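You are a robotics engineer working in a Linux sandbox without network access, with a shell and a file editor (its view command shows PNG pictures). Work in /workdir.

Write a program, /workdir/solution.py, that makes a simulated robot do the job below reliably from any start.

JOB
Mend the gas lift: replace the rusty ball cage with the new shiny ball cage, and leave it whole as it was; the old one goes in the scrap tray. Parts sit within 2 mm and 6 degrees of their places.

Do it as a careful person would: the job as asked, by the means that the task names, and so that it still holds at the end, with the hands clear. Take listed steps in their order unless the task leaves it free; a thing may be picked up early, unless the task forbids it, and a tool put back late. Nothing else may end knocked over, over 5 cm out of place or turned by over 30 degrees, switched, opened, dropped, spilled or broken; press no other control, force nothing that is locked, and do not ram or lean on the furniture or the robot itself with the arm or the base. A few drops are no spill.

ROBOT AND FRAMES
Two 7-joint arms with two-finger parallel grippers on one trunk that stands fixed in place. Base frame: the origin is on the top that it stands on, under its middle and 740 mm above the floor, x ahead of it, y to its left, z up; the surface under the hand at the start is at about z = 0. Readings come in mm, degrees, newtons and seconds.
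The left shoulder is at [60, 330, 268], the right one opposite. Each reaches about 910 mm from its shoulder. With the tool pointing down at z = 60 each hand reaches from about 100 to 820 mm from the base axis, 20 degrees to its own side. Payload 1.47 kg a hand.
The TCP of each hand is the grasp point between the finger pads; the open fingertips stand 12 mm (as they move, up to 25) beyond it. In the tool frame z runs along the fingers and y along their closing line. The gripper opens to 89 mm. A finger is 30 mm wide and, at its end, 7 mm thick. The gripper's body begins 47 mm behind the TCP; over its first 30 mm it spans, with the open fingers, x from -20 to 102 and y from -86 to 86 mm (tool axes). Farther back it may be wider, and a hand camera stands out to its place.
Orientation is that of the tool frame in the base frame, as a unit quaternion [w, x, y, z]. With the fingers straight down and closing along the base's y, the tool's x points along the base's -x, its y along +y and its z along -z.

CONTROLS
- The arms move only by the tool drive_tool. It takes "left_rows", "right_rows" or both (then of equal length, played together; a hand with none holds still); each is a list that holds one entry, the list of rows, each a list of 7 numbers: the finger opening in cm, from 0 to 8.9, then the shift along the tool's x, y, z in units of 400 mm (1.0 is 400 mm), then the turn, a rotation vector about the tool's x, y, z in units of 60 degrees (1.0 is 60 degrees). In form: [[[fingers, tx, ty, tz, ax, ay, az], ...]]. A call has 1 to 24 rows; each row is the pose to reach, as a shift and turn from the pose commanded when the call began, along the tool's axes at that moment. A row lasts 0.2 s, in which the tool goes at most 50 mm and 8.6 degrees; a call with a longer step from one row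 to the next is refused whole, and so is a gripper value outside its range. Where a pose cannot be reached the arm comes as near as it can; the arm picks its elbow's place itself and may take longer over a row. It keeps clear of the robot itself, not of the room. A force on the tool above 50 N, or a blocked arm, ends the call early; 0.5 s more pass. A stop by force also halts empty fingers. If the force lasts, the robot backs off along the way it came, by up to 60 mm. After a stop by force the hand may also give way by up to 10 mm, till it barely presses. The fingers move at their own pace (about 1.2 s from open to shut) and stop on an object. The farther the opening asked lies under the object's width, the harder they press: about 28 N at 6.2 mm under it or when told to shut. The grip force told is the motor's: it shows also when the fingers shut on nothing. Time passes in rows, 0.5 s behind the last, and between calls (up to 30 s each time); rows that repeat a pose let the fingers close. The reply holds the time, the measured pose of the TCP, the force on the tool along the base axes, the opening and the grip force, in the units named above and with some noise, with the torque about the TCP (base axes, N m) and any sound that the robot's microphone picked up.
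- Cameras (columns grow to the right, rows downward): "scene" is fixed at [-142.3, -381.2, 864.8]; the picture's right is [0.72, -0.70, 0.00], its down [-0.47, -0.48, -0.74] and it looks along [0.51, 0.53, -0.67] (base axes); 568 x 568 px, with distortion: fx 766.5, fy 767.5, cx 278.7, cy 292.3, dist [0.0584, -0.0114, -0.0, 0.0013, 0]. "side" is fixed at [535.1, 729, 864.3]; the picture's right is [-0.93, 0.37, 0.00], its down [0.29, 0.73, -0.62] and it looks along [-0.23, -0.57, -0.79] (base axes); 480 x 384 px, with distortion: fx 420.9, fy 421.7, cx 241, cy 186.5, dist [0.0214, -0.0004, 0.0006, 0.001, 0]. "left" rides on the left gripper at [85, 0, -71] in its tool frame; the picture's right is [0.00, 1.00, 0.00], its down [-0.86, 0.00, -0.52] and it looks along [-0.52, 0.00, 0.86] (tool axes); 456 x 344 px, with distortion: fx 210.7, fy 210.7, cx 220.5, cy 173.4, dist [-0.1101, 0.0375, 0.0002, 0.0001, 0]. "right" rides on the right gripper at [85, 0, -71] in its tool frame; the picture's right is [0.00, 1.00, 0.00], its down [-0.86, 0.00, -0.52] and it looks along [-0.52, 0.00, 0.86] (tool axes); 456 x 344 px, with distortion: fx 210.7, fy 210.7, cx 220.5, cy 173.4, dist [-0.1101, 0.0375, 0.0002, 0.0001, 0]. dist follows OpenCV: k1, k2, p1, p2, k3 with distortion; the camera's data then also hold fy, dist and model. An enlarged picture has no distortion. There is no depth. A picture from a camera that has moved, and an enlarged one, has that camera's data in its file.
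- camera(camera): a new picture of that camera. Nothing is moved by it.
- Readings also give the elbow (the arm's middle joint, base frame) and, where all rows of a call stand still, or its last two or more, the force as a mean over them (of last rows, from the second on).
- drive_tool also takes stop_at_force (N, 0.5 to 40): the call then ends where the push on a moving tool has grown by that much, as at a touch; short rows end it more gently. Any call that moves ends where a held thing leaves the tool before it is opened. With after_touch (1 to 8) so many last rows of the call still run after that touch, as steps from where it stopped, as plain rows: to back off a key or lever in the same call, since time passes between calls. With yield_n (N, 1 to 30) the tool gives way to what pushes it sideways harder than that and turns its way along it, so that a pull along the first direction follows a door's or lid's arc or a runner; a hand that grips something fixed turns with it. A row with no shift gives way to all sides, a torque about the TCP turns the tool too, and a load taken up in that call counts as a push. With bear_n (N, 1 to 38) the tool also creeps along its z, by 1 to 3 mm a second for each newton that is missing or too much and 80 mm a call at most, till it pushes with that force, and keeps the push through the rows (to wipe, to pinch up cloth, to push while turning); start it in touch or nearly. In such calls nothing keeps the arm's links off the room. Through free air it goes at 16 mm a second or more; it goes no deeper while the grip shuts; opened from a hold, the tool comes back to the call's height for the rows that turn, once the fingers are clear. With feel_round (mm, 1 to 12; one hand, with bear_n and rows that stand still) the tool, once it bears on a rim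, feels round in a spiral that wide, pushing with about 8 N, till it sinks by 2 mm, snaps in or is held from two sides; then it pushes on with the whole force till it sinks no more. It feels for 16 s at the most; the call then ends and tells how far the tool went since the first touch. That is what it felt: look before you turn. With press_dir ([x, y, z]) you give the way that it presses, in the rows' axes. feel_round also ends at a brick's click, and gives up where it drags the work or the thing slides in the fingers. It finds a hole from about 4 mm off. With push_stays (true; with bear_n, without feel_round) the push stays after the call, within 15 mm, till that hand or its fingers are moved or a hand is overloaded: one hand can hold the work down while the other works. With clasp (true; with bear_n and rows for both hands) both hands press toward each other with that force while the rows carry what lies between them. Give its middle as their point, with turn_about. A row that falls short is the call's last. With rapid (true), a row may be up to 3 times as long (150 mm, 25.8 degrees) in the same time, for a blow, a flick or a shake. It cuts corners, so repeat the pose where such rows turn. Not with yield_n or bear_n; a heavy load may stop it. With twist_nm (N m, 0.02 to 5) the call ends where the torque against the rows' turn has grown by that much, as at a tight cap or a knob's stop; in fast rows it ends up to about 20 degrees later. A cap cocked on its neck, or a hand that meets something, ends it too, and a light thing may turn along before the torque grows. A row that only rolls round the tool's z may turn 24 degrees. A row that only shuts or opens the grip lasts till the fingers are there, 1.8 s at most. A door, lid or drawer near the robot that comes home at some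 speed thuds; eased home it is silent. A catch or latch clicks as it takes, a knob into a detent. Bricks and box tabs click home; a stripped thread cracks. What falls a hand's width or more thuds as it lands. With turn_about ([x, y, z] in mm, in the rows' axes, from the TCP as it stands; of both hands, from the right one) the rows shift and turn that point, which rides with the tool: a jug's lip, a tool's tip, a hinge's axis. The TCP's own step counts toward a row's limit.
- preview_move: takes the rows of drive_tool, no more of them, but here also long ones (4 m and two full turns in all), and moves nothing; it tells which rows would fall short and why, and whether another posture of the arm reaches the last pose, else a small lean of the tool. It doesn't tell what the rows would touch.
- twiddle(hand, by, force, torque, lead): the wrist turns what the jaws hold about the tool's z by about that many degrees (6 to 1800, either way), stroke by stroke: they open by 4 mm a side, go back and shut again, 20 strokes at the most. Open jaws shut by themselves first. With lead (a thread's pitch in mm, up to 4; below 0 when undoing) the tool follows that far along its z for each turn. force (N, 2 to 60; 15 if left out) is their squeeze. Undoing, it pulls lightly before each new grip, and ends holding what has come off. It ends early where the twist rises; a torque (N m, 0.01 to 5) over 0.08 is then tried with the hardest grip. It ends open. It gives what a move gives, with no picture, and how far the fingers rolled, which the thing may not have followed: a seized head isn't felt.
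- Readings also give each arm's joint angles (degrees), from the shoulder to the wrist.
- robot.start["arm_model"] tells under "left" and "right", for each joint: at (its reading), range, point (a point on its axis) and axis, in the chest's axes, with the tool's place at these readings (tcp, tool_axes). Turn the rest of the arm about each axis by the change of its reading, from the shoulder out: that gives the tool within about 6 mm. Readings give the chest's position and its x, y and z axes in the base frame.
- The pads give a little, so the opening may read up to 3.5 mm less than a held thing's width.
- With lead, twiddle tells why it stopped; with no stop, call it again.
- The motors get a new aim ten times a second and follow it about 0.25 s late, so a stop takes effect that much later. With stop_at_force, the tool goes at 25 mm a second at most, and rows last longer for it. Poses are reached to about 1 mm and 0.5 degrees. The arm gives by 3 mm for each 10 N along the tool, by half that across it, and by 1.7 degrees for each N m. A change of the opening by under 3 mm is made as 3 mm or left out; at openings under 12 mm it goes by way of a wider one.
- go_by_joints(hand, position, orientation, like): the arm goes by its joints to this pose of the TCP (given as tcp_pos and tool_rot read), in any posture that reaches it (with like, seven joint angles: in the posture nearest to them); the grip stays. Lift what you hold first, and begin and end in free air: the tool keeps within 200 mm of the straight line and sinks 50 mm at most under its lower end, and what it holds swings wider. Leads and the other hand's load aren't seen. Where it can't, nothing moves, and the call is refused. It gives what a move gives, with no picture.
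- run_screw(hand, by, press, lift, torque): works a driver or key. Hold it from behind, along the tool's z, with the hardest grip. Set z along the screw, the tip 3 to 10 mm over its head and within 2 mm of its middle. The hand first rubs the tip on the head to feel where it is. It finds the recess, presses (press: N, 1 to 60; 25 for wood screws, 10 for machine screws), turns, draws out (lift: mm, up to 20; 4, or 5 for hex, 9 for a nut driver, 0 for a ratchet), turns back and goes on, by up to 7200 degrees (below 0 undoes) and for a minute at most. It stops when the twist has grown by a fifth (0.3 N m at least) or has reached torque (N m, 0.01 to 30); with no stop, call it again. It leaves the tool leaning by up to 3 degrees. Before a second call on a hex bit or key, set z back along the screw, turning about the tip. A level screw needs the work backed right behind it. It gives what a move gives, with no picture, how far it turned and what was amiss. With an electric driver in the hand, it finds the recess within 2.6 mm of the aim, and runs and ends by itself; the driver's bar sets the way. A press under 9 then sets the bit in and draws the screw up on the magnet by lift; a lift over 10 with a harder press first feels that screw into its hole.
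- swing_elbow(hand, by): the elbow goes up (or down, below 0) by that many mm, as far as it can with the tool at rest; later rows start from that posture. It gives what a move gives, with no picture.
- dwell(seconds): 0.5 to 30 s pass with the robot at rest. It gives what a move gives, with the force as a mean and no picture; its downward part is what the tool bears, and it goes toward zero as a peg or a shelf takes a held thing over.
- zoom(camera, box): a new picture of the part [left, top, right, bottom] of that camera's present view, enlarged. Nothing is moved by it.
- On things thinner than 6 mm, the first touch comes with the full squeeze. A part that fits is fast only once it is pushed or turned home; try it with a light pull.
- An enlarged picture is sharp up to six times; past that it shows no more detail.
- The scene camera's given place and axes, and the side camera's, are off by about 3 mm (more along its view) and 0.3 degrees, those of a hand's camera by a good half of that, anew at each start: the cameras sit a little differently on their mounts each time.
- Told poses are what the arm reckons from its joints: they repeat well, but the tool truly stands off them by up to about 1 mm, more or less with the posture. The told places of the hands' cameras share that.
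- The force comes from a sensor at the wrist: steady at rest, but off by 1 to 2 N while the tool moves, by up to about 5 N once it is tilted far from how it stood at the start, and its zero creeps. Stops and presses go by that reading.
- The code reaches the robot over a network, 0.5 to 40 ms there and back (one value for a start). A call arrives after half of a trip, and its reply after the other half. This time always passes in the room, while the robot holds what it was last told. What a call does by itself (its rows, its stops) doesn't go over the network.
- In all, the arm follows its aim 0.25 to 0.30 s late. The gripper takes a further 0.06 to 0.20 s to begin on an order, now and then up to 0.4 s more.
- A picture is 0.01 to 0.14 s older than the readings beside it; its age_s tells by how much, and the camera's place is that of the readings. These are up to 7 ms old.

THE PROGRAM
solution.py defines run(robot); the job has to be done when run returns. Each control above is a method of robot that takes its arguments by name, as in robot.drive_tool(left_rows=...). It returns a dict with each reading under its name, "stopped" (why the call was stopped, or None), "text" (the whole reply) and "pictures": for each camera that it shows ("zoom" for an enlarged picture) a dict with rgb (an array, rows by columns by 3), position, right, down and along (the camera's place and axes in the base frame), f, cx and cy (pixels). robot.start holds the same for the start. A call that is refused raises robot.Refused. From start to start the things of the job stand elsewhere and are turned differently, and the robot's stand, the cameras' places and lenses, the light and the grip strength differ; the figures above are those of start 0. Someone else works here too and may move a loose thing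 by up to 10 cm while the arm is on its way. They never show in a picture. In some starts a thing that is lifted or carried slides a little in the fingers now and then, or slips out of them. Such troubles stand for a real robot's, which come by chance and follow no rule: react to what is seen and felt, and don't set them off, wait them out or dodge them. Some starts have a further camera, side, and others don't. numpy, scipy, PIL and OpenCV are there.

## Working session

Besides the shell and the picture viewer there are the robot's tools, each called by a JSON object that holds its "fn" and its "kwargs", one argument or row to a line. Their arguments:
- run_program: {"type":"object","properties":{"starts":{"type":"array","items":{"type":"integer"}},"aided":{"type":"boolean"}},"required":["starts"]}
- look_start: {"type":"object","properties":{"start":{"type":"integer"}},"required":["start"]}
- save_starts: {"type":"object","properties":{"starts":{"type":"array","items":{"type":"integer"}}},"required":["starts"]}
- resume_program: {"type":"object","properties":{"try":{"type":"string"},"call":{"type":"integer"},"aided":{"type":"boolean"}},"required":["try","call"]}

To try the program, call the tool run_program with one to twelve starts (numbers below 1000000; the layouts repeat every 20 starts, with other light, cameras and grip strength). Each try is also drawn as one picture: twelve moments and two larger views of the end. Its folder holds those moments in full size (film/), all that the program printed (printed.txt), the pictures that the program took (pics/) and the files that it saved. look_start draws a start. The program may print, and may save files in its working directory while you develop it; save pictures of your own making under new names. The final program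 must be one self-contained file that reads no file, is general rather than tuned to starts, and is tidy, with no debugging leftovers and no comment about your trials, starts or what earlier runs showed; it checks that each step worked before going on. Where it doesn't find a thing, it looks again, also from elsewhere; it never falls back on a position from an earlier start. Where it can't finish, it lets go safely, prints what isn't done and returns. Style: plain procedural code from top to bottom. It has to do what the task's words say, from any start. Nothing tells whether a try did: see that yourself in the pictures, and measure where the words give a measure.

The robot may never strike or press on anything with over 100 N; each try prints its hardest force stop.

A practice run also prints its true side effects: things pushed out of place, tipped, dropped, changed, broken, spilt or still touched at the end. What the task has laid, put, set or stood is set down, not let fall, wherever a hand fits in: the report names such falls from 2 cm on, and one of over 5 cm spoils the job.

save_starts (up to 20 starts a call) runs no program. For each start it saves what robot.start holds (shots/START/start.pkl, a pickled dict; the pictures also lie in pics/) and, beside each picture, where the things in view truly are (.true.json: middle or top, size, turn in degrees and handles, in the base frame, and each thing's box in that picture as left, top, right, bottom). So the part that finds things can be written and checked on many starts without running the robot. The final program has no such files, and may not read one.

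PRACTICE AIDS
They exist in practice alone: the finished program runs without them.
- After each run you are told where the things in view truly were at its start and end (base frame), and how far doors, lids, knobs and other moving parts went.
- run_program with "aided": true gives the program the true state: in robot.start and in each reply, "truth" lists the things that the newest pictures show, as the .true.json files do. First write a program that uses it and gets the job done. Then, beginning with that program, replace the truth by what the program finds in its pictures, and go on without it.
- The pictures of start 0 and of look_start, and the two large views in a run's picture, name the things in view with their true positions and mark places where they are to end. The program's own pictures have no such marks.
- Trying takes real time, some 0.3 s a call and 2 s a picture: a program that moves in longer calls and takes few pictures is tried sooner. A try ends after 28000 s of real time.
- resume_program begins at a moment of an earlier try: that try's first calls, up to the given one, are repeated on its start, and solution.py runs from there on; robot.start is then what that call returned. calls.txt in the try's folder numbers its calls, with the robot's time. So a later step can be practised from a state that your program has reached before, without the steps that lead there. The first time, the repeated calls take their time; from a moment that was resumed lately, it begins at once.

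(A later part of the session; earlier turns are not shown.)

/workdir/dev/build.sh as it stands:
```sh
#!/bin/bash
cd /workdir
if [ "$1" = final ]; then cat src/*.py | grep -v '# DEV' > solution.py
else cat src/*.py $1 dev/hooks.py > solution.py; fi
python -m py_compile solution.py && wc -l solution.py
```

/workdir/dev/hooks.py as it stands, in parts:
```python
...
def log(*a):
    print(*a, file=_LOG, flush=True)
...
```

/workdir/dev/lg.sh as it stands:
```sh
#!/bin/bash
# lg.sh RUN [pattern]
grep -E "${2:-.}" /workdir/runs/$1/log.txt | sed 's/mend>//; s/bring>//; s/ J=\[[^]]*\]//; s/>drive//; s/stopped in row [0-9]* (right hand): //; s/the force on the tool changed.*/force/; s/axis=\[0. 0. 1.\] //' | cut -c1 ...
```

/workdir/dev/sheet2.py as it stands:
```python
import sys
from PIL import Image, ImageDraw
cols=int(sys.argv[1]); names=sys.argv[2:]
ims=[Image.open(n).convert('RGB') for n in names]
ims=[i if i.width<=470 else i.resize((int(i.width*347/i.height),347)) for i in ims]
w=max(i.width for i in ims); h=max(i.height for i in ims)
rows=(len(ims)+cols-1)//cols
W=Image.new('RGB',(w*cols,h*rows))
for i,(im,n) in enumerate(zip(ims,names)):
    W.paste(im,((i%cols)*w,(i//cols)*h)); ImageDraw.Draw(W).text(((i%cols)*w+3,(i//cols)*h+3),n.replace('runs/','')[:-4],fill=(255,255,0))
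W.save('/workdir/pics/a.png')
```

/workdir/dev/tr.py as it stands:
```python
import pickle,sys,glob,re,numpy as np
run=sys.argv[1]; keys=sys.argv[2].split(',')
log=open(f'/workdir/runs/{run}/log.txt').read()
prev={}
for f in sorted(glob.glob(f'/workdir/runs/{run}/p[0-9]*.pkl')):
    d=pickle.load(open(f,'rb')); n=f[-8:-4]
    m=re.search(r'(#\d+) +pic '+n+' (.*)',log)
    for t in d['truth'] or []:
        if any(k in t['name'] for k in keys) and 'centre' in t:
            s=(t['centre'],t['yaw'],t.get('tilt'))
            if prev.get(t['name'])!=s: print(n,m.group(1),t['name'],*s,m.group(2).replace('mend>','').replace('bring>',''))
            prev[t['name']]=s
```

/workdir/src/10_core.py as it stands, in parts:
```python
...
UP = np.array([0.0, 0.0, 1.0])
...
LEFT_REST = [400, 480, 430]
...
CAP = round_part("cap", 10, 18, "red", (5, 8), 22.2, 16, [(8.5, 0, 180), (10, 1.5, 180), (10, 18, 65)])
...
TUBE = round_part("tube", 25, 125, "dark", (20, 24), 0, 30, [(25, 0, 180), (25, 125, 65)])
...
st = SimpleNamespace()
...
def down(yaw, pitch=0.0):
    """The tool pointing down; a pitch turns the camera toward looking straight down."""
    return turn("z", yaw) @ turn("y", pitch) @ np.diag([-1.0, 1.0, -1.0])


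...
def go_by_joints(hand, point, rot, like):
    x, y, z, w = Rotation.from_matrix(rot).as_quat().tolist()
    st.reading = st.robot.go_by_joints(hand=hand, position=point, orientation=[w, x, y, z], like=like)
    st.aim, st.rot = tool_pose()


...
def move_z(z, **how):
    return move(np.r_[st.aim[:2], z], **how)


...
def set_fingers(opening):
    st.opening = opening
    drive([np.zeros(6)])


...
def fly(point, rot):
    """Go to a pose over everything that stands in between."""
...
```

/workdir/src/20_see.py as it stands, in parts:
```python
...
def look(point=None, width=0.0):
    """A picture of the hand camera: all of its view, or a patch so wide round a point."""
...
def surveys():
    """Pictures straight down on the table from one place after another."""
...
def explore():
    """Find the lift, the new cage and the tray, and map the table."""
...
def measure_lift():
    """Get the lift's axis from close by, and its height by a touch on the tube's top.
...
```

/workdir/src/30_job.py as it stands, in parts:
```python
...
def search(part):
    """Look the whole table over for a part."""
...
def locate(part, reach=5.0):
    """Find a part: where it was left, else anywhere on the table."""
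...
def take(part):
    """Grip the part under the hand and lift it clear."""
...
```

```bash
cd /workdir; dev/lg.sh 025_start10 . 170 | grep -v preview | sed -n '/FIT p03[2-9] tube/,$p' | grep -E 'FIT|PUT|STOP|hang' | head -20; dev/lg.sh 025_start19 preview 140 | cut -c1-150 | awk '{print $2,$3,$4,$5,$6,$7,$8,$9,$10,$11,$12,$13,$14,$15,$16,$17,$18,$19}' | sort | uniq -c; dev/lg.sh 025_start15 'FIT.*rusty|take>set_fingers.*/2|CAL|AGAIN' 150 | sed -n '1,20p'
```

```text
   FIT p033 tube guess=[371.39 289.7  123.76] got=[371.04 289.63 123.94] sharp=0.93 col=0.96
   FIT p034 tube guess=[273.94 200.23 323.44] got=[285.42 199.09 317.72] axis=[-0.03  0.    1.  ] sharp=0.67 col=0.66
   hang tube [ 0.51 -0.36 -7.24] -> [-11.01   0.03  -1.52] axis [ 0.03 -0.   -1.  ]
   FIT p035 end washer guess=[285.42 199.09 320.72] got=[274.97 201.34 322.2 ] sharp=0.44 col=1.00
#225 [252.7] thread>lower>move_z r p=[265.2, 201.2, 246.7] ypr=[-7.7 -0.2  0. ] F=[3.1, 1.0, -3.5] g=48.8/20.4 STOP force
#226 [253.8] thread>lower>move_z r p=[265.5, 201.7, 245.9] ypr=[-7.9 -0.3  0.3] F=[2.8, 1.2, -4.2] g=48.8/20.7 STOP force
#227 [255.0] thread>lower>move_z r p=[265.6, 201.4, 244.9] ypr=[-7.7 -0.3  0.1] F=[3.2, 1.1, -3.5] g=48.8/20.6 STOP force
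#228 [260.4] thread r p=[269.3, 202.7, 223.9] ypr=[-8.1  0.2 -0.9] F=[1.1, 0.5, -1.5] g=48.8/21.0 STOP it sank and bears again, or is held from two sides; the com >> the 
#229 [263.0] thread>lower>move_z r p=[271.6, 201.7, 187.9] ypr=[-8.4  0.  -1.2] F=[2.5, -0.8, -3.8] g=48.8/21.3 STOP force
#230 [264.2] thread>lower>move_z r p=[271.4, 201.8, 187.1] ypr=[-8.5 -0.2 -1.2] F=[2.9, -0.5, -4.1] g=49.1/20.7 STOP force
#231 [265.3] thread>lower>move_z r p=[271.0, 201.6, 185.5] ypr=[-8.4 -0.3 -1.2] F=[2.9, -0.9, -4.6] g=48.8/20.7 STOP force
#232 [273.4] thread r p=[273.8, 200.2, 160.0] ypr=[-8.6  0.3 -0.3] F=[0.1, 0.0, -1.8] g=48.8/20.4 STOP it sank and bears again, or is held from two sides; the com >> the 
   FIT p036 tube guess=[284.71 198.61 167.05] got=[284.11 198.72 167.91] sharp=0.43 col=0.31
   PUT tube [284.71 198.61 167.05] None
   FIT p037 tube guess=[284.71 198.61 167.05] got=[284.4  199.16 167.33] sharp=0.43 col=0.31
   FIT p039 tube guess=[  52. -556.  125.] got=[  78.72 -503.6   154.72] sharp=0.14 col=0.00
   FIT p040 tube guess=[438.  68. 125.] got=[436.8   75.27 124.74] sharp=0.23 col=0.82
   FIT p041 tube guess=[392.  42. 125.] got=[400.67  47.61 124.61] sharp=0.11 col=0.65
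   FIT p042 tube guess=[ 392. -246.  125.] got=[ 392.36 -251.1   126.6 ] sharp=0.22 col=0.51
   FIT p043 tube guess=[ 24. -30. 125.] got=[ 33.8  -24.49 125.81] sharp=0.21 col=0.64
      1 preview right hand would fall short: row 1, 2 (row 1: the arm is stretched; short by 31.0
     45 preview right hand would fall short: row 1, 2 (row 1: the arm would meet the other arm;
   CAL [174.86 202.41 171.54] [ 0.    0.   -2.37]
#37 [42.4] take>set_fingers r p=[174.7, 200.0, 201.6] ypr=[-7.6  0.1 -0.1] F=[-0.8, -4.5, 0.8] g=19.5/23.2
#60 [69.2] take>set_fingers r p=[175.2, 200.0, 164.0] ypr=[-7.5  0.2  0.1] F=[-0.2, 0.1, 0.2] g=49.5/22.4
#83 [95.5] take>set_fingers r p=[174.4, 200.2, 186.1] ypr=[-7.5  0.1 -0.1] F=[0.1, 0.6, 0.3] g=25.5/22.7
   FIT p015 rusty cage guess=[174.86 202.41 163.94] got=[174.55 200.03 163.67] sharp=0.77 col=0.81
   FIT p019 rusty cage guess=[174.86 202.41 163.94] got=[174.43 199.7  163.77] sharp=0.80 col=0.83
#113 [125.6] take>set_fingers r p=[174.0, 200.1, 188.9] ypr=[-7.6 -0.1  0.1] F=[0.0, -1.1, 3.8] g=8.0/23.2
AGAIN the fingers missed the rusty cage
   FIT p020 rusty cage guess=[174.43 199.7  163.77] got=[174.73 199.57 163.86] sharp=0.82 col=0.83
#122 [136.7] take>set_fingers r p=[174.8, 199.9, 189.7] ypr=[-7.6 -0.1  0.4] F=[0.0, -2.3, 5.8] g=8.0/23.4
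AGAIN the fingers missed the rusty cage
   FIT p021 rusty cage guess=[174.73 199.57 163.86] got=[174.64 199.87 163.66] sharp=0.81 col=0.84
#131 [147.5] take>set_fingers r p=[174.3, 200.3, 185.4] ypr=[-7.6  0.   0. ] F=[0.1, -0.4, -0.2] g=23.2/22.4
AGAIN the lower race came up with the rusty cage
   FIT p023 rusty cage guess=[174.55 200.07 163.94] got=[174.56 199.73 163.79] sharp=0.82 col=0.84
#143 [161.2] take>set_fingers r p=[173.6, 199.7, 186.1] ypr=[-7.6  0.   0. ] F=[0.0, 0.5, 0.4] g=23.2/23.2
AGAIN the lower race came up with the rusty cage
   FIT p025 rusty cage guess=[174.55 200.07 163.94] got=[174.65 200.2  163.91] sharp=0.80 col=0.83
#155 [174.9] take>set_fingers r p=[174.0, 200.3, 185.7] ypr=[-7.6 -0.  -0.1] F=[0.2, -0.1, 0.1] g=22.8/22.8
   FIT p028 rusty cage guess=[140.19 -82.9   35.71] got=[140.77 -82.89  34.98] axis=[-0.  0.  1.] sharp=0.89 col=1.00
```

```bash
cd /workdir; python dev/tr.py 025_start20 tube,washer | head -12; python dev/tr.py 025_start10 tube,washer | head -14; dev/lg.sh 025_start10 . 170 | sed -n '/FIT p033/,/^#226/p'; python dev/sheet2.py 3 runs/025_start20/f032.png runs/025_start20/f033.png runs/025_start20/f012.png runs/025_start10/f034.png runs/025_start10/f035.png runs/025_start10/f036.png
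```

```text
p001 #5 lift tube [375.0, 150.0, 107.0] -90.0 0 explore>surveys
p001 #5 end washer [375.0, 150.0, 171.0] -90.0 0 explore>surveys
p012 #70 lift tube [470.0, 61.0, 88.0] -90.0 0 park>set_down>check_hold
p012 #70 end washer [470.0, 61.0, 152.0] -90.0 0 park>set_down>check_hold
p013 #78 lift tube [470.0, 61.0, 63.0] -90.0 0 lies_at>inspect
p013 #78 end washer [470.0, 61.0, 127.0] -90.0 0 lies_at>inspect
p032 #193 lift tube [390.0, 147.0, 238.0] -87.0 15 thread>check_hold
p032 #193 end washer [373.0, 151.0, 300.0] -88.0 15 thread>check_hold
p034 #208 lift tube [479.0, 83.0, 25.0] -132.0 90 lies_at>inspect
p034 #208 end washer [31.0, -369.0, -738.0] -174.0 180 lies_at>inspect
p001 #5 lift tube [275.0, 200.0, 107.0] -90.0 0 explore>surveys
p001 #5 end washer [275.0, 200.0, 171.0] -90.0 0 explore>surveys
p012 #80 lift tube [371.0, 290.0, 83.0] -86.0 0 park>set_down>check_hold
p012 #80 end washer [371.0, 290.0, 147.0] -85.0 0 park>set_down>check_hold
p013 #88 lift tube [371.0, 290.0, 63.0] -86.0 0 lies_at>inspect
p013 #88 end washer [372.0, 290.0, 127.0] -85.0 0 lies_at>inspect
p034 #222 lift tube [279.0, 200.0, 262.0] -86.0 8 thread>check_hold
p034 #222 end washer [271.0, 202.0, 325.0] -85.0 8 thread>check_hold
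p036 #238 lift tube [275.0, 200.0, 107.0] -87.0 0 lies_at>inspect
p036 #238 end washer [275.0, 200.0, 171.0] -87.0 0 lies_at>inspect
   FIT p033 tube guess=[371.39 289.7  123.76] got=[371.04 289.63 123.94] sharp=0.93 col=0.96
#213 [234.0] take>set_fingers r p=[372.0, 289.4, 183.5] ypr=[-7.6 -0.  -0.1] F=[0.2, 0.3, 0.1] g=60.1/0.0
#214 [235.0] take r p=[370.9, 289.6, 154.2] ypr=[-7.6 -0.  -0.2] F=[0.3, 0.3, 0.0] g=60.1/0.1
#215 [237.2] take>lower>move_z r p=[371.5, 289.5, 122.6] ypr=[-7.6 -0.  -0.1] F=[0.4, 0.0, 0.1] g=60.1/0.1
#216 [239.0] take>lower>move_z r p=[371.6, 289.9, 116.7] ypr=[-7.6 -0.  -0.1] F=[0.2, 0.3, 0.1] g=60.1/0.1
#217 [240.9] take>set_fingers r p=[371.6, 289.9, 116.7] ypr=[-7.6 -0.  -0.1] F=[0.2, -0.2, 0.2] g=48.8/20.6
#218 [242.7] take>move_z r p=[371.5, 289.8, 140.9] ypr=[-7.6 -0.  -0.1] F=[0.3, 0.3, -2.8] g=48.8/21.2
#219 [244.3] thread>fly>move_z r p=[370.9, 288.4, 224.0] ypr=[-7.6 -0.1  0. ] F=[0.2, 0.3, -2.8] g=48.8/20.2
#220 [246.3] thread>fly r p=[274.4, 200.3, 317.5] ypr=[-7.6 -0.  -0.1] F=[0.3, 0.4, -2.9] g=49.1/20.8
#221 [247.3] thread>fly r p=[274.5, 200.5, 316.2] ypr=[-7.6 -0.  -0.1] F=[0.2, 0.2, -2.7] g=49.1/21.1
#222   pic p034 thread>check_hold
   FIT p034 tube guess=[273.94 200.23 323.44] got=[285.42 199.09 317.72] axis=[-0.03  0.    1.  ] sharp=0.67 col=0.66
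   hang tube [ 0.51 -0.36 -7.24] -> [-11.01   0.03  -1.52] axis [ 0.03 -0.   -1.  ]
#223   pic p035 thread>check_tube
   FIT p035 end washer guess=[285.42 199.09 320.72] got=[274.97 201.34 322.2 ] sharp=0.44 col=1.00
   washer off [-10.45   2.25   1.48] spin 0.06730159738014674
#224 [248.8] thread r p=[263.2, 201.0, 314.9] ypr=[-7.6 -0.  -0.1] F=[0.2, 0.4, -2.8] g=49.1/20.9
#225 [252.7] thread>lower>move_z r p=[265.2, 201.2, 246.7] ypr=[-7.7 -0.2  0. ] F=[3.1, 1.0, -3.5] g=48.8/20.4 STOP force
#226 [253.8] thread>lower>move_z r p=[265.5, 201.7, 245.9] ypr=[-7.9 -0.3  0.3] F=[2.8, 1.2, -4.2] g=48.8/20.7 STOP force
```

View /workdir/pics/a.png

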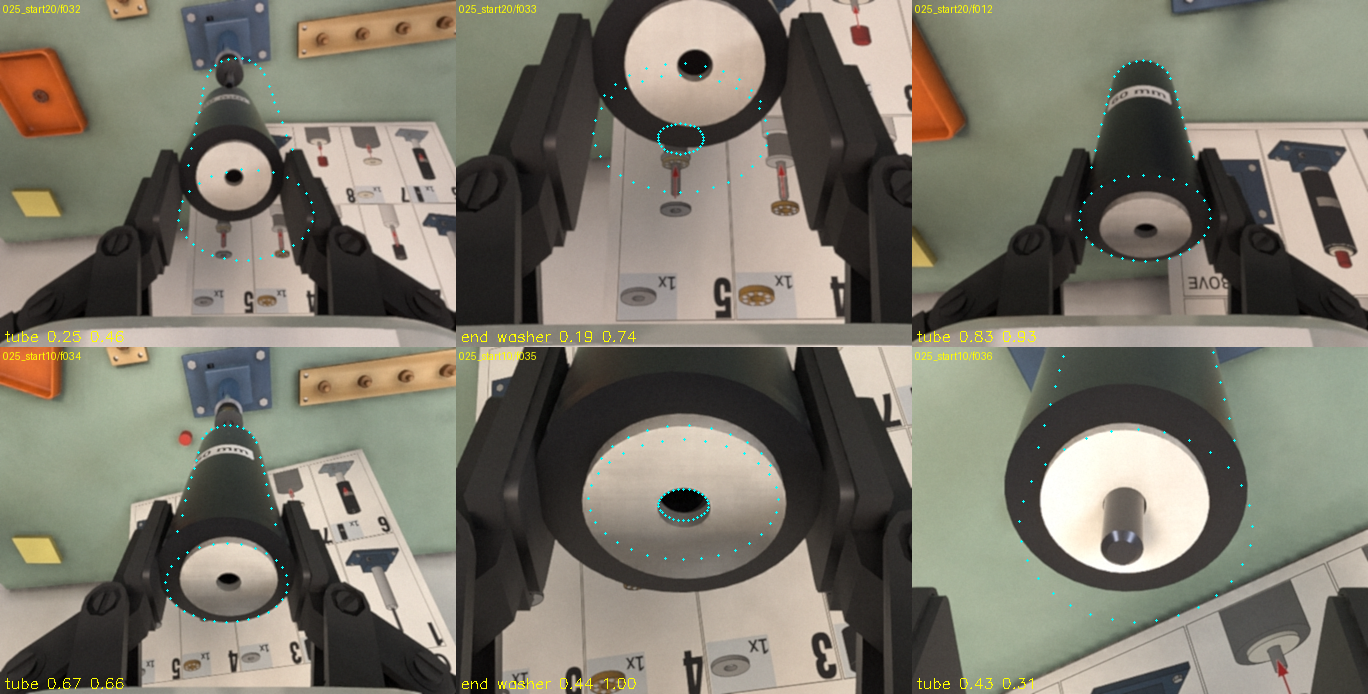

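```bash
cd /workdir
for r in runs/013_* runs/025_*; do echo $r $(grep -c 'thread>lower.*STOP' $r/log.txt) feel=$(grep -c 'since the first touch' $r/log.txt) snap=$(grep snapped $r/log.txt | awk '{print $2}') "$(grep 'thread>lower.*STOP' $r/log.txt | sed 's/.*p=\[[^,]*,[^,]*, \([0-9.]*\)\].*g=\([0-9.]*\).*/\2@\1/' | tr '\n' ' ' | cut -c1-110)"; done; grep -h 'hang ' runs/013_*/log.txt runs/025_*/log.txt | python -c "
import sys,re,collections,numpy as np
D=collections.defaultdict(list)
for l in sys.stdin:
    n=l.split('[')[0].strip(); v=[np.array(x.split(),float) for x in re.findall(r'\[([^\]]*)\]',l)]
    D[n].append(np.r_[v[1]-v[0],v[2][0]*57.3])
for n,v in D.items(): v=np.array(v); print(n,len(v),'med',np.median(v,0).round(2),'p95',np.percentile(abs(v),95,axis=0).round(2))
"; grep -h 'FIT' runs/013_*/log.txt runs/025_start{14,15,16,17,18,5,2,29}/log.txt | python -c "
import sys,re,collections,numpy as np
D=collections.defaultdict(list)
for l in sys.stdin:
    n=re.search(r'p\d+ (.*) guess',l).group(1); D[n].append((float(re.search('sharp=(\S+)',l).group(1)),float(re.search('col=(\S+)',l).group(1))))
for n,v in D.items(): v=np.array(v); g=v[v[:,0]>.5]; print(n,len(v),len(g),'sharp',np.sort(g[:,0])[[0,1,2,len(g)//2]],'col',np.sort(g[:,1])[[0,1,2,len(g)//2]])
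"
```

```text
runs/013_start1 11 feel=3 snap=True 23.5@208.7 23.5@182.6 33.2@194.3 33.2@194.3 33.2@194.3 33.2@194.4 33.2@194.4 33.2@194.4 33.2@194.2 33.2@194.2 
runs/013_start11 1 feel=0 snap=True 23.7@183.9 
runs/013_start12 1 feel=0 snap=True 23.7@182.3 
runs/013_start15 0 feel=0 snap= 
runs/013_start2 0 feel=0 snap= 
runs/013_start3 1 feel=0 snap=True 23.5@184.1 
runs/013_start6 1 feel=0 snap=True 23.6@182.6 
runs/013_start7 13 feel=3 snap=True 23.7@182.5 26.0@185.7 33.1@194.2 33.1@194.2 33.1@194.1 33.1@194.4 33.1@194.4 33.1@194.5 32.9@194.5 32.9@194.5 
runs/013_start8 2 feel=0 snap=True 23.8@183.0 20.1@201.6 
runs/013_start9 1 feel=0 snap=True 23.7@182.5 
runs/025_start10 10 feel=3 snap= 23.0@182.6 25.4@207.6 25.4@206.6 25.4@205.8 48.8@246.7 48.8@245.9 48.8@244.9 48.8@187.9 49.1@187.1 48.8@185.5 
runs/025_start13 0 feel=0 snap= 
runs/025_start14 1 feel=0 snap=True 23.2@183.2 
runs/025_start15 1 feel=0 snap=True 25.5@210.6 
runs/025_start16 1 feel=0 snap=True 23.1@183.3 
runs/025_start17 1 feel=0 snap=True 23.2@182.5 
runs/025_start18 2 feel=0 snap=True 23.2@183.1 19.6@202.1 
runs/025_start19 0 feel=0 snap= 
runs/025_start2 2 feel=0 snap=True 23.1@182.4 19.6@201.8 
runs/025_start20 6 feel=1 snap= 23.2@182.3 48.8@311.0 48.8@311.0 48.8@311.0 48.8@219.8 48.8@205.0 
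runs/025_start29 2 feel=0 snap=True 23.2@182.0 19.6@211.6 
runs/025_start5 1 feel=0 snap=True 23.2@182.4 
hang cap 36 med [-0.36 -0.05  0.33  0.57] p95 [0.78 0.74 0.98 0.57]
hang tube 40 med [-0.21 -0.06  0.15  0.  ] p95 [0.55 0.58 5.2  0.57]
hang upper race 37 med [-0.44  0.09  0.17  0.57] p95 [1.07 0.74 0.9  1.15]
hang rusty cage 27 med [-0.57 -0.04  0.75  0.57] p95 [1.02 0.48 1.09 0.57]
hang shiny cage 18 med [-0.5  -0.22  0.4   0.57] p95 [0.87 0.8  0.84 1.15]
hang end washer 8 med [-0.31  0.09  0.35  0.29] p95 [1.17 1.15 0.73 0.57]
top of the lift 36 35 sharp [0.8  0.84 0.85 0.98] col [0.53 0.57 0.62 0.7 ]
shiny cage 82 82 sharp [0.75 0.78 0.79 0.88] col [0.86 0.86 0.86 0.99]
cap 118 118 sharp [0.91 0.91 0.92 0.96] col [0.99 0.99 1.   1.  ]
tube 105 105 sharp [0.72 0.72 0.72 0.95] col [0.71 0.73 0.74 1.  ]
upper race 99 99 sharp [0.7  0.71 0.72 0.91] col [0.69 0.71 0.72 0.96]
rusty cage 99 99 sharp [0.71 0.73 0.76 0.84] col [0.79 0.8  0.81 0.84]
lower race 51 32 sharp [0.65 0.67 0.68 0.75] col [0.56 0.57 0.57 0.76]
end washer 54 52 sharp [0.82 0.82 0.84 0.99] col [0.37 0.59 0.7  1.  ]<string>:5: SyntaxWarning: invalid escape sequence '\S'
<string>:5: SyntaxWarning: invalid escape sequence '\S'
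```

```bash
cd /workdir; cp -r src dev/src_v1; cat > dev/x2.py <<'E'

def truth_of(name):
    for cam in ('right', 'scene'):
        for t in st.robot.camera(camera=cam)['truth']:
            if name in t['name'] and 'centre' in t:
                log('TRUTH', t); return t

def mend():
    go_by_joints("left", LEFT_REST, down(60), [-15, -15, -5, 100, 0, 95, -140])
    go_by_joints("right", [300, -100, 370], down(0, 25), [35, -15, 0, 105, 0, 110, -145])
    explore()
    measure_lift()
    for part, spot, pitch in ((CAP, (300, -60), 60), (TUBE, (330, -160), 45)):
        locate(part); take(part)
        fly(np.r_[spot, 50 if part is CAP else 125], down(-20, pitch))
        st.held = None
        set_fingers(80)
        move_z(250)
        next(surveys())
        t = truth_of('cap' if part is CAP else 'tube')
        c = np.array(t['centre']); look(c, 100 + part.height)
        for yaw in (-20, -110, -178):
            fly(c + (70 + part.height / 2) * UP, down(yaw)); look(c, 40 + 1.2 * part.height); truth_of('cap' if part is CAP else 'tube')
        fly(c + 200 * UP, down(-90))
E
dev/build.sh dev/x2.py
```

```text
960 solution.py
```

{"fn": "run_program", "kwargs": {
  "starts": [0],
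  "aided": true
}}

```text
start 0: the program ran to its end; ended at 91 s after 72 calls; force stops 0; side effects: gl tube on the floor; picture: runs/026_start0/film.png
truly, at the start (base frame, mm): shiny ball cage middle [305.0, 20.0, 25.0], turned -90.0 degrees; lift tube middle [375.0, 150.0, 107.0], turned -90.0 degrees; end washer middle [375.0, 150.0, 171.0], turned -90.0 degrees; retaining cap middle [375.0, 150.0, 183.0], turned -90.0 degrees; scrap tray top [425.0, -164.0, 4.0], turned -92.0 degrees; scrap tray middle [425.0, -164.0, 13.0], turned -92.0 degrees; leaflet middle [638.0, 270.0, 133.0], turned -97.0 degrees
truly, at the end (base frame, mm): rubber buffer middle [375.0, 150.0, 145.0], turned -90.0 degrees; bearing race middle [375.0, 150.0, 156.0], turned -90.0 degrees; shiny ball cage middle [305.0, 20.0, 25.0], turned -90.0 degrees; bearing race middle [375.0, 150.0, 164.0], turned -90.0 degrees; lift tube middle [131.0, -654.0, -677.0], turned -53.0 degrees; end washer middle [619.0, -195.0, 2.0], turned 168.0 degrees; retaining cap middle [339.0, -63.0, 10.0], turned 89.0 degrees; rusty ball cage middle [375.0, 150.0, 160.0], turned -90.0 degrees; scrap tray top [431.0, -166.0, 4.0], turned -91.0 degrees
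Not done: the hand does not get to its place
```

```bash
cd /workdir; grep -E 'TRUTH|pic .*mend$|FAILED|Error' runs/026_start0/log.txt | cut -c1-260
```

```text
TRUTH {'name': 'retaining cap', 'centre': [339.0, -63.0, 10.0], 'size': [20.0, 20.0, 18.0], 'yaw': 89.0, 'tilt': 90, 'foot_top_z': [-2.0, 22.0]}
#40   pic p009 mend
#42   pic p010 mend
TRUTH {'name': 'retaining cap', 'centre': [339.0, -63.0, 10.0], 'size': [20.0, 20.0, 18.0], 'yaw': 89.0, 'tilt': 90, 'foot_top_z': [-2.0, 22.0]}
#45   pic p012 mend
TRUTH {'name': 'retaining cap', 'centre': [339.0, -63.0, 10.0], 'size': [20.0, 20.0, 18.0], 'yaw': 89.0, 'tilt': 90, 'foot_top_z': [-2.0, 22.0]}
#48   pic p014 mend
TRUTH {'name': 'retaining cap', 'centre': [339.0, -63.0, 10.0], 'size': [20.0, 20.0, 18.0], 'yaw': 89.0, 'tilt': 90, 'foot_top_z': [-2.0, 22.0]}
TRUTH {'name': 'lift tube', 'centre': [126.0, -629.0, -672.0], 'size': [50.0, 50.0, 125.0], 'yaw': -49.0, 'tilt': 166, 'foot_top_z': [-741.0, -603.0]}
#70   pic p019 mend
FAILED the hand does not get to its place
```

```bash
cd /workdir; ls; ls dev runs | head -80; cat dev/build.sh
```

```text
__pycache__
dev
pics
runs
shots
solution.py
src
start0
dev:
build.sh
c1.py
d1.py
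e1.py
e2.py
e3.py
e4.py
e5.py
hooks.py
lg.sh
lib.py
mk.sh
off.py
s1.py
sheet.py
sheet2.py
src_v1
t1.py
tr.py
vis0.py
x1.py
x2.py

runs:
002_start0
003_start0
004_start0
005_start0
006_start15
007_start3
008_start0
008_start1
008_start4
008_start5
008_start7
008_start8
009_start10
009_start15
009_start4
010_start5
011_start15
011_start4
011_start5
012_start0
012_start15
012_start4
013_start1
013_start11
013_start12
013_start15
013_start2
013_start3
013_start6
013_start7
013_start8
013_start9
014_start9
015_start9
016_start9
017_start9
018_start9
019_start9
020_start3
021_start11
022_start9
023_start3
024_start15
025_start10
025_start13
025_start14
025_start15
025_start16
025_start17
025_start18
025_start19
025_start2
025_start20
025_start29
#!/bin/bash
cd /workdir
if [ "$1" = final ]; then cat src/*.py | grep -v '# DEV' > solution.py
else cat src/*.py $1 dev/hooks.py > solution.py; fi
python -m py_compile solution.py && wc -l solution.py
```

```bash
cd /workdir; cat src/10_core.py
```

```text
"""Mend the gas lift: swap the rusty ball cage for the shiny one.

The right hand takes off the cap, the tube (the end washer rides on it) and the upper
race, lays the rusty cage in the scrap tray, threads on the shiny cage and builds the
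lift up again. Every part is measured with the hand camera before it is gripped, in the
fingers, and after it is set down. Lengths are in mm, angles in degrees.
"""
from types import SimpleNamespace

import cv2
import numpy as np
from numpy.linalg import norm
from scipy import ndimage, optimize
from scipy.spatial.transform import Rotation

UP = np.array([0.0, 0.0, 1.0])
SHOULDER = np.array([60.0, -330.0])
LEFT_REST = [400, 480, 430]

# The map of the table: the size of a cell and the place of every cell.
CELL = 2.0
GRID = np.stack(np.meshgrid(np.arange(0, 800, CELL), np.arange(-660, 520, CELL), indexing="ij"), axis=-1)

# Ranges of hue, saturation and value.
COLOURS = {
    "green": [(68, 190), (0.06, 0.45), (0.15, 1)],
    "red": [(-20, 11), (0.42, 1), (0.15, 1)],
    "orange": [(12, 28), (0.45, 1), (0.4, 1)],
    "rust": [(8, 30), (0.22, 0.7), (0.1, 0.62)],
    "wood": [(24, 48), (0.28, 1), (0.3, 1)],
    "brass": [(34, 62), (0.45, 1), (0.25, 1)],
    "pale": [(-60, 300), (0, 0.2), (0.38, 1)],
    "dark": [(-60, 300), (0, 0.55), (0, 0.38)],
}


def round_part(name, radius, height, colour, face, seat, depth, edges):
    """Describe a part. Its place is the middle of its top, its axis points out of the top.

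    face: the radii between which the top shows its colour; seat: the height of the top
    over the top of the mounted tube; depth: how far the fingertips reach below the top;
    edges: the circles that it shows, as radius, distance below the top and half the arc.
    """
    return SimpleNamespace(name=name, radius=radius, height=height, colour=colour, face=face,
                           seat=seat, depth=depth, edges=edges)


CAGE_EDGES = [(11.8, 0, 180), (4.47, 0, 180), (11.8, 3.75, 65)]
RACE_EDGES = [(13.03, 0, 180), (4.47, 0, 180), (13.03, 2.6, 65)]
CAP = round_part("cap", 10, 18, "red", (5, 8), 22.2, 16, [(8.5, 0, 180), (10, 1.5, 180), (10, 18, 65)])
WASHER = round_part("end washer", 17, 3, "pale", (11, 16), 3, 5, [(17, 0, 180), (4.47, 0, 180), (17, 3, 65)])
TUBE = round_part("tube", 25, 125, "dark", (20, 24), 0, 30, [(25, 0, 180), (25, 125, 65)])
RACE = round_part("upper race", 13, 2.5, "pale", (6, 12), -4, 6.3, RACE_EDGES)
RUSTY = round_part("rusty cage", 11.8, 4.9, "rust", (5.5, 11), -7.6, 8, CAGE_EDGES)
SHINY = round_part("shiny cage", 11.8, 4.9, "brass", (10.6, 11.4), -7.6, 8, CAGE_EDGES)
LOWER_RACE = round_part("lower race", 13, 2.5, "pale", (6, 12), -12.5, 6.3, RACE_EDGES)
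PARTS = (CAP, WASHER, TUBE, RACE, RUSTY, SHINY, LOWER_RACE)
HEAD = round_part("top of the lift", 25, 0, "pale", (12, 16), 3, 0,
                  [(17, 0, 120), (17, 3, 65), (25, 3, 140), (10, -17.7, 180)])
ROD_TIP = 19.3          # over the top of the mounted tube
LIFT_HEIGHT = 169.8     # the top of the mounted tube over the table
SPARE_HEIGHT = 27.0     # the top of the new cage on its peg

st = SimpleNamespace()


class Failed(Exception):
    """The job cannot go on."""


    """The step that is under way has to be made anew."""


# ---------------------------------------------------------------- moving the hand

def turn(axis, degrees):
    return Rotation.from_euler(axis, degrees, degrees=True).as_matrix()


def down(yaw, pitch=0.0):
    """The tool pointing down; a pitch turns the camera toward looking straight down."""
    return turn("z", yaw) @ turn("y", pitch) @ np.diag([-1.0, 1.0, -1.0])


def yaw_of(rot):
    return np.degrees(np.arctan2(-rot[0, 1], rot[1, 1]))


def bearing(point):
    """The direction of a point from the right shoulder; the wrist turns up to about this yaw."""
    x, y = np.asarray(point[:2]) - SHOULDER
    return np.degrees(np.arctan2(y, x))


def fingertip(opening):
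    """How far the fingertips stand beyond the TCP."""
    return np.interp(opening, [0, 10, 24, 34, 44, 50, 60, 70, 89],
                     [24.5, 25.1, 25.3, 24.9, 24, 23.1, 21.2, 18.9, 12.6])


def tool_pose():
    w, x, y, z = st.reading["right_tool_rot"]
    return np.array(st.reading["right_tcp_pos"]), Rotation.from_quat([x, y, z, w]).as_matrix()


def go_by_joints(hand, point, rot, like):
    x, y, z, w = Rotation.from_matrix(rot).as_quat().tolist()
    st.reading = st.robot.go_by_joints(hand=hand, position=point, orientation=[w, x, y, z], like=like)
    st.aim, st.rot = tool_pose()


def row_to(point, rot):
    """The shift and turn from the commanded pose to another, in a row's units."""
    shift = st.rot.T @ (point - st.aim)
    spin = Rotation.from_matrix(st.rot.T @ rot).as_rotvec(degrees=True)
    return np.r_[shift / 400, spin / 60]


def reachable(point, rot):
    rows = [[st.opening / 10, *row_to(p, rot).tolist()] for p in (np.r_[point[:2], max(point[2], 200)], point)]
    return "every row is in reach" in st.robot.preview_move(right_rows=[rows])["text"]


def holds(part):
    gap = st.reading["right_finger_gap"]
    return -4 < gap - 2 * part.radius < 2.5 and st.reading["right_gripper_force"] > 8


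def drive(steps, **how):
    """Play rows of shifts and turns; True if they were cut short."""
    rows = [[st.opening / 10, *map(float, step)] for step in steps]
    st.reading = st.robot.drive_tool(right_rows=[rows], **how)
    st.heard += st.reading["text"].partition("heard")[2]
    cut_short = bool(st.reading["stopped"]) or "out of reach" in st.reading["text"]
    if cut_short or "bear_n" in how:
        st.aim, st.rot = tool_pose()
    else:
        st.aim = st.aim + st.rot @ steps[-1][:3] * 400
        st.rot = st.rot @ Rotation.from_rotvec(steps[-1][3:] * 60, degrees=True).as_matrix()
    if st.held and not holds(st.held):
        raise Again(f"the {st.held.name} slipped out of the fingers")
    return cut_short


def move(point, rot=None, step=30.0, **how):
    """Go to a pose on a straight line; True if something stopped the hand."""
    rot = st.rot if rot is None else rot
    while True:
        row = row_to(point, rot)
        count = int(max(norm(row[:3]) * 400 / step, norm(row[3:]) * 60 / 8)) + 1
        if drive([row * min(1, (i + 1) / count) for i in range(min(count + 1, 24))], **how):
            return True
        if count < 24:
            return False


def move_z(z, **how):
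    return move(np.r_[st.aim[:2], z], **how)


def trim(point, tolerance):
    """Take out what the arm falls short of a point by."""
    for _ in range(2):
        short = point - tool_pose()[0]
        short *= np.abs(short) > tolerance
        if short.any():
            move(st.aim + 0.7 * short)


def lower(z, force=3.0, soft=6.0):
    """Go down to a height, the last stretch slowly; True if the hand met something."""
    if st.aim[2] > z + soft + 2 and move_z(z + soft, step=5, stop_at_force=force + 2):
        return True
    return move_z(z, step=1.2, stop_at_force=force)


def set_fingers(opening):
    st.opening = opening
    drive([np.zeros(6)])


# ---------------------------------------------------------------- keeping clear

def hand_points(opening):
    """Points on the underside of the gripper, the camera and the wrist, in the tool frame."""
    half, tip = opening / 2, fingertip(opening)
    points = [(x, side * (half + out), z) for x in (-15, -5, 5, 15) for side in (-1, 1)
              for out, z in ((0, tip), (8, tip), (16, tip - 14), (30, tip - 32), (44, -47))]
    points += [(x, y, -47) for x in (-20, 0, 20, 40) for y in range(-60, 61, 15)]
    points += [(x, y, -47) for x in range(50, 103, 13) for y in (-20, 0, 20)]
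    points += [(x, y, z) for x in (-65, -40, 40) for y in (-45, 0, 45) for z in (-90, -130)]
    points += [(x, y, z) for x in (-65, 0, 65) for y in (-65, 0, 65) for z in (-200, -280)]
    return np.array(points, float)


def body_points(part, place, axis):
    """Points all over a part."""
    rim = part.radius * radials(np.array([0.3, 0.7, 0.1]), axis, np.arange(0, 360, 30))
    along = np.linspace(0, part.height, int(part.height / 10) + 2)[:, None, None] * axis
    return (place + np.vstack([rim, np.zeros(3)]) - along).reshape(-1, 3)


def cell_of(points):
    index = np.rint((np.asarray(points)[..., :2] - GRID[0, 0]) / CELL).astype(int)
    return tuple(np.clip(index[..., k], 0, GRID.shape[k] - 1) for k in range(2))


def heights(without=()):
    """The height of whatever stands on each cell of the table."""
    height = st.fixed.copy()
    if st.tray:
        inside = tray_margin(GRID)
        height[inside > -3] = 27
        height[inside > 10] = 4
    for part in PARTS:
        if part.place is not None and part not in without:
            points = body_points(part, part.place, part.axis)
            under = np.zeros(height.shape, np.uint8)
            cv2.fillConvexPoly(under, cv2.convexHull(np.column_stack(cell_of(points)[::-1]).astype(np.int32)), 1)
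            height = np.maximum(height, under * points[:, 2].max())
    return height


def overlaps(height, points):
    """How deep each point lies in what stands on the table."""
    return height[cell_of(points)] - points[:, 2]


def carried_points():
    """The hand as it is now, with what it holds, in the tool frame."""
    points = hand_points(st.reading["right_finger_gap"])
    return np.vstack([points, body_points(st.held, st.hang, st.hang_axis)]) if st.held else points


def fly(point, rot):
    """Go to a pose over everything that stands in between."""
    if abs(yaw_of(rot) - yaw_of(st.rot)) > 150:
        fly(np.r_[(st.aim + point)[:2] / 2, max(st.aim[2], 250)], down((yaw_of(rot) + yaw_of(st.rot)) / 2))
    if norm(point[:2] - st.aim[:2]) > 8 or norm(row_to(point, rot)[3:]) > 0.1:
        height, points = ndimage.maximum_filter(heights(), 9), carried_points()
        spin = Rotation.from_matrix(st.rot.T @ rot).as_rotvec()
        cruise = 0
        for share in np.linspace(0, 1, 60):
            between = st.rot @ Rotation.from_rotvec(share * spin).as_matrix()
            ground = (st.aim + share * (point - st.aim)) * (1, 1, 0)
            cruise = max(cruise, overlaps(height, ground + points @ between.T).max() + 8)
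        if cruise > 450:
            raise Again("the way is barred")
        if st.aim[2] < cruise:
            move_z(cruise)
        if point[2] < cruise:
            move(np.r_[point[:2], cruise], rot)
    move(point, rot)
    if norm(tool_pose()[0] - point) > 6:
        raise Again("the hand does not get to its place")


def best_pose(poses, opening, height, allowed=40.0):
    """Of poses in order of preference, the one within reach where the hand has most room."""
    points, costs = hand_points(opening), {}
    for n, (point, rot) in enumerate(poses):
        deep = np.maximum(overlaps(height, point + points @ rot.T) - 3, 0)
        deep *= height[cell_of(point + points @ rot.T)] > 5
        if deep.max() <= allowed and -179 < yaw_of(rot) < bearing(point) - 8:
            costs[n] = deep.sum()
    return next((poses[n] for n in sorted(costs, key=costs.get)[:40] if reachable(*poses[n])), None)
```

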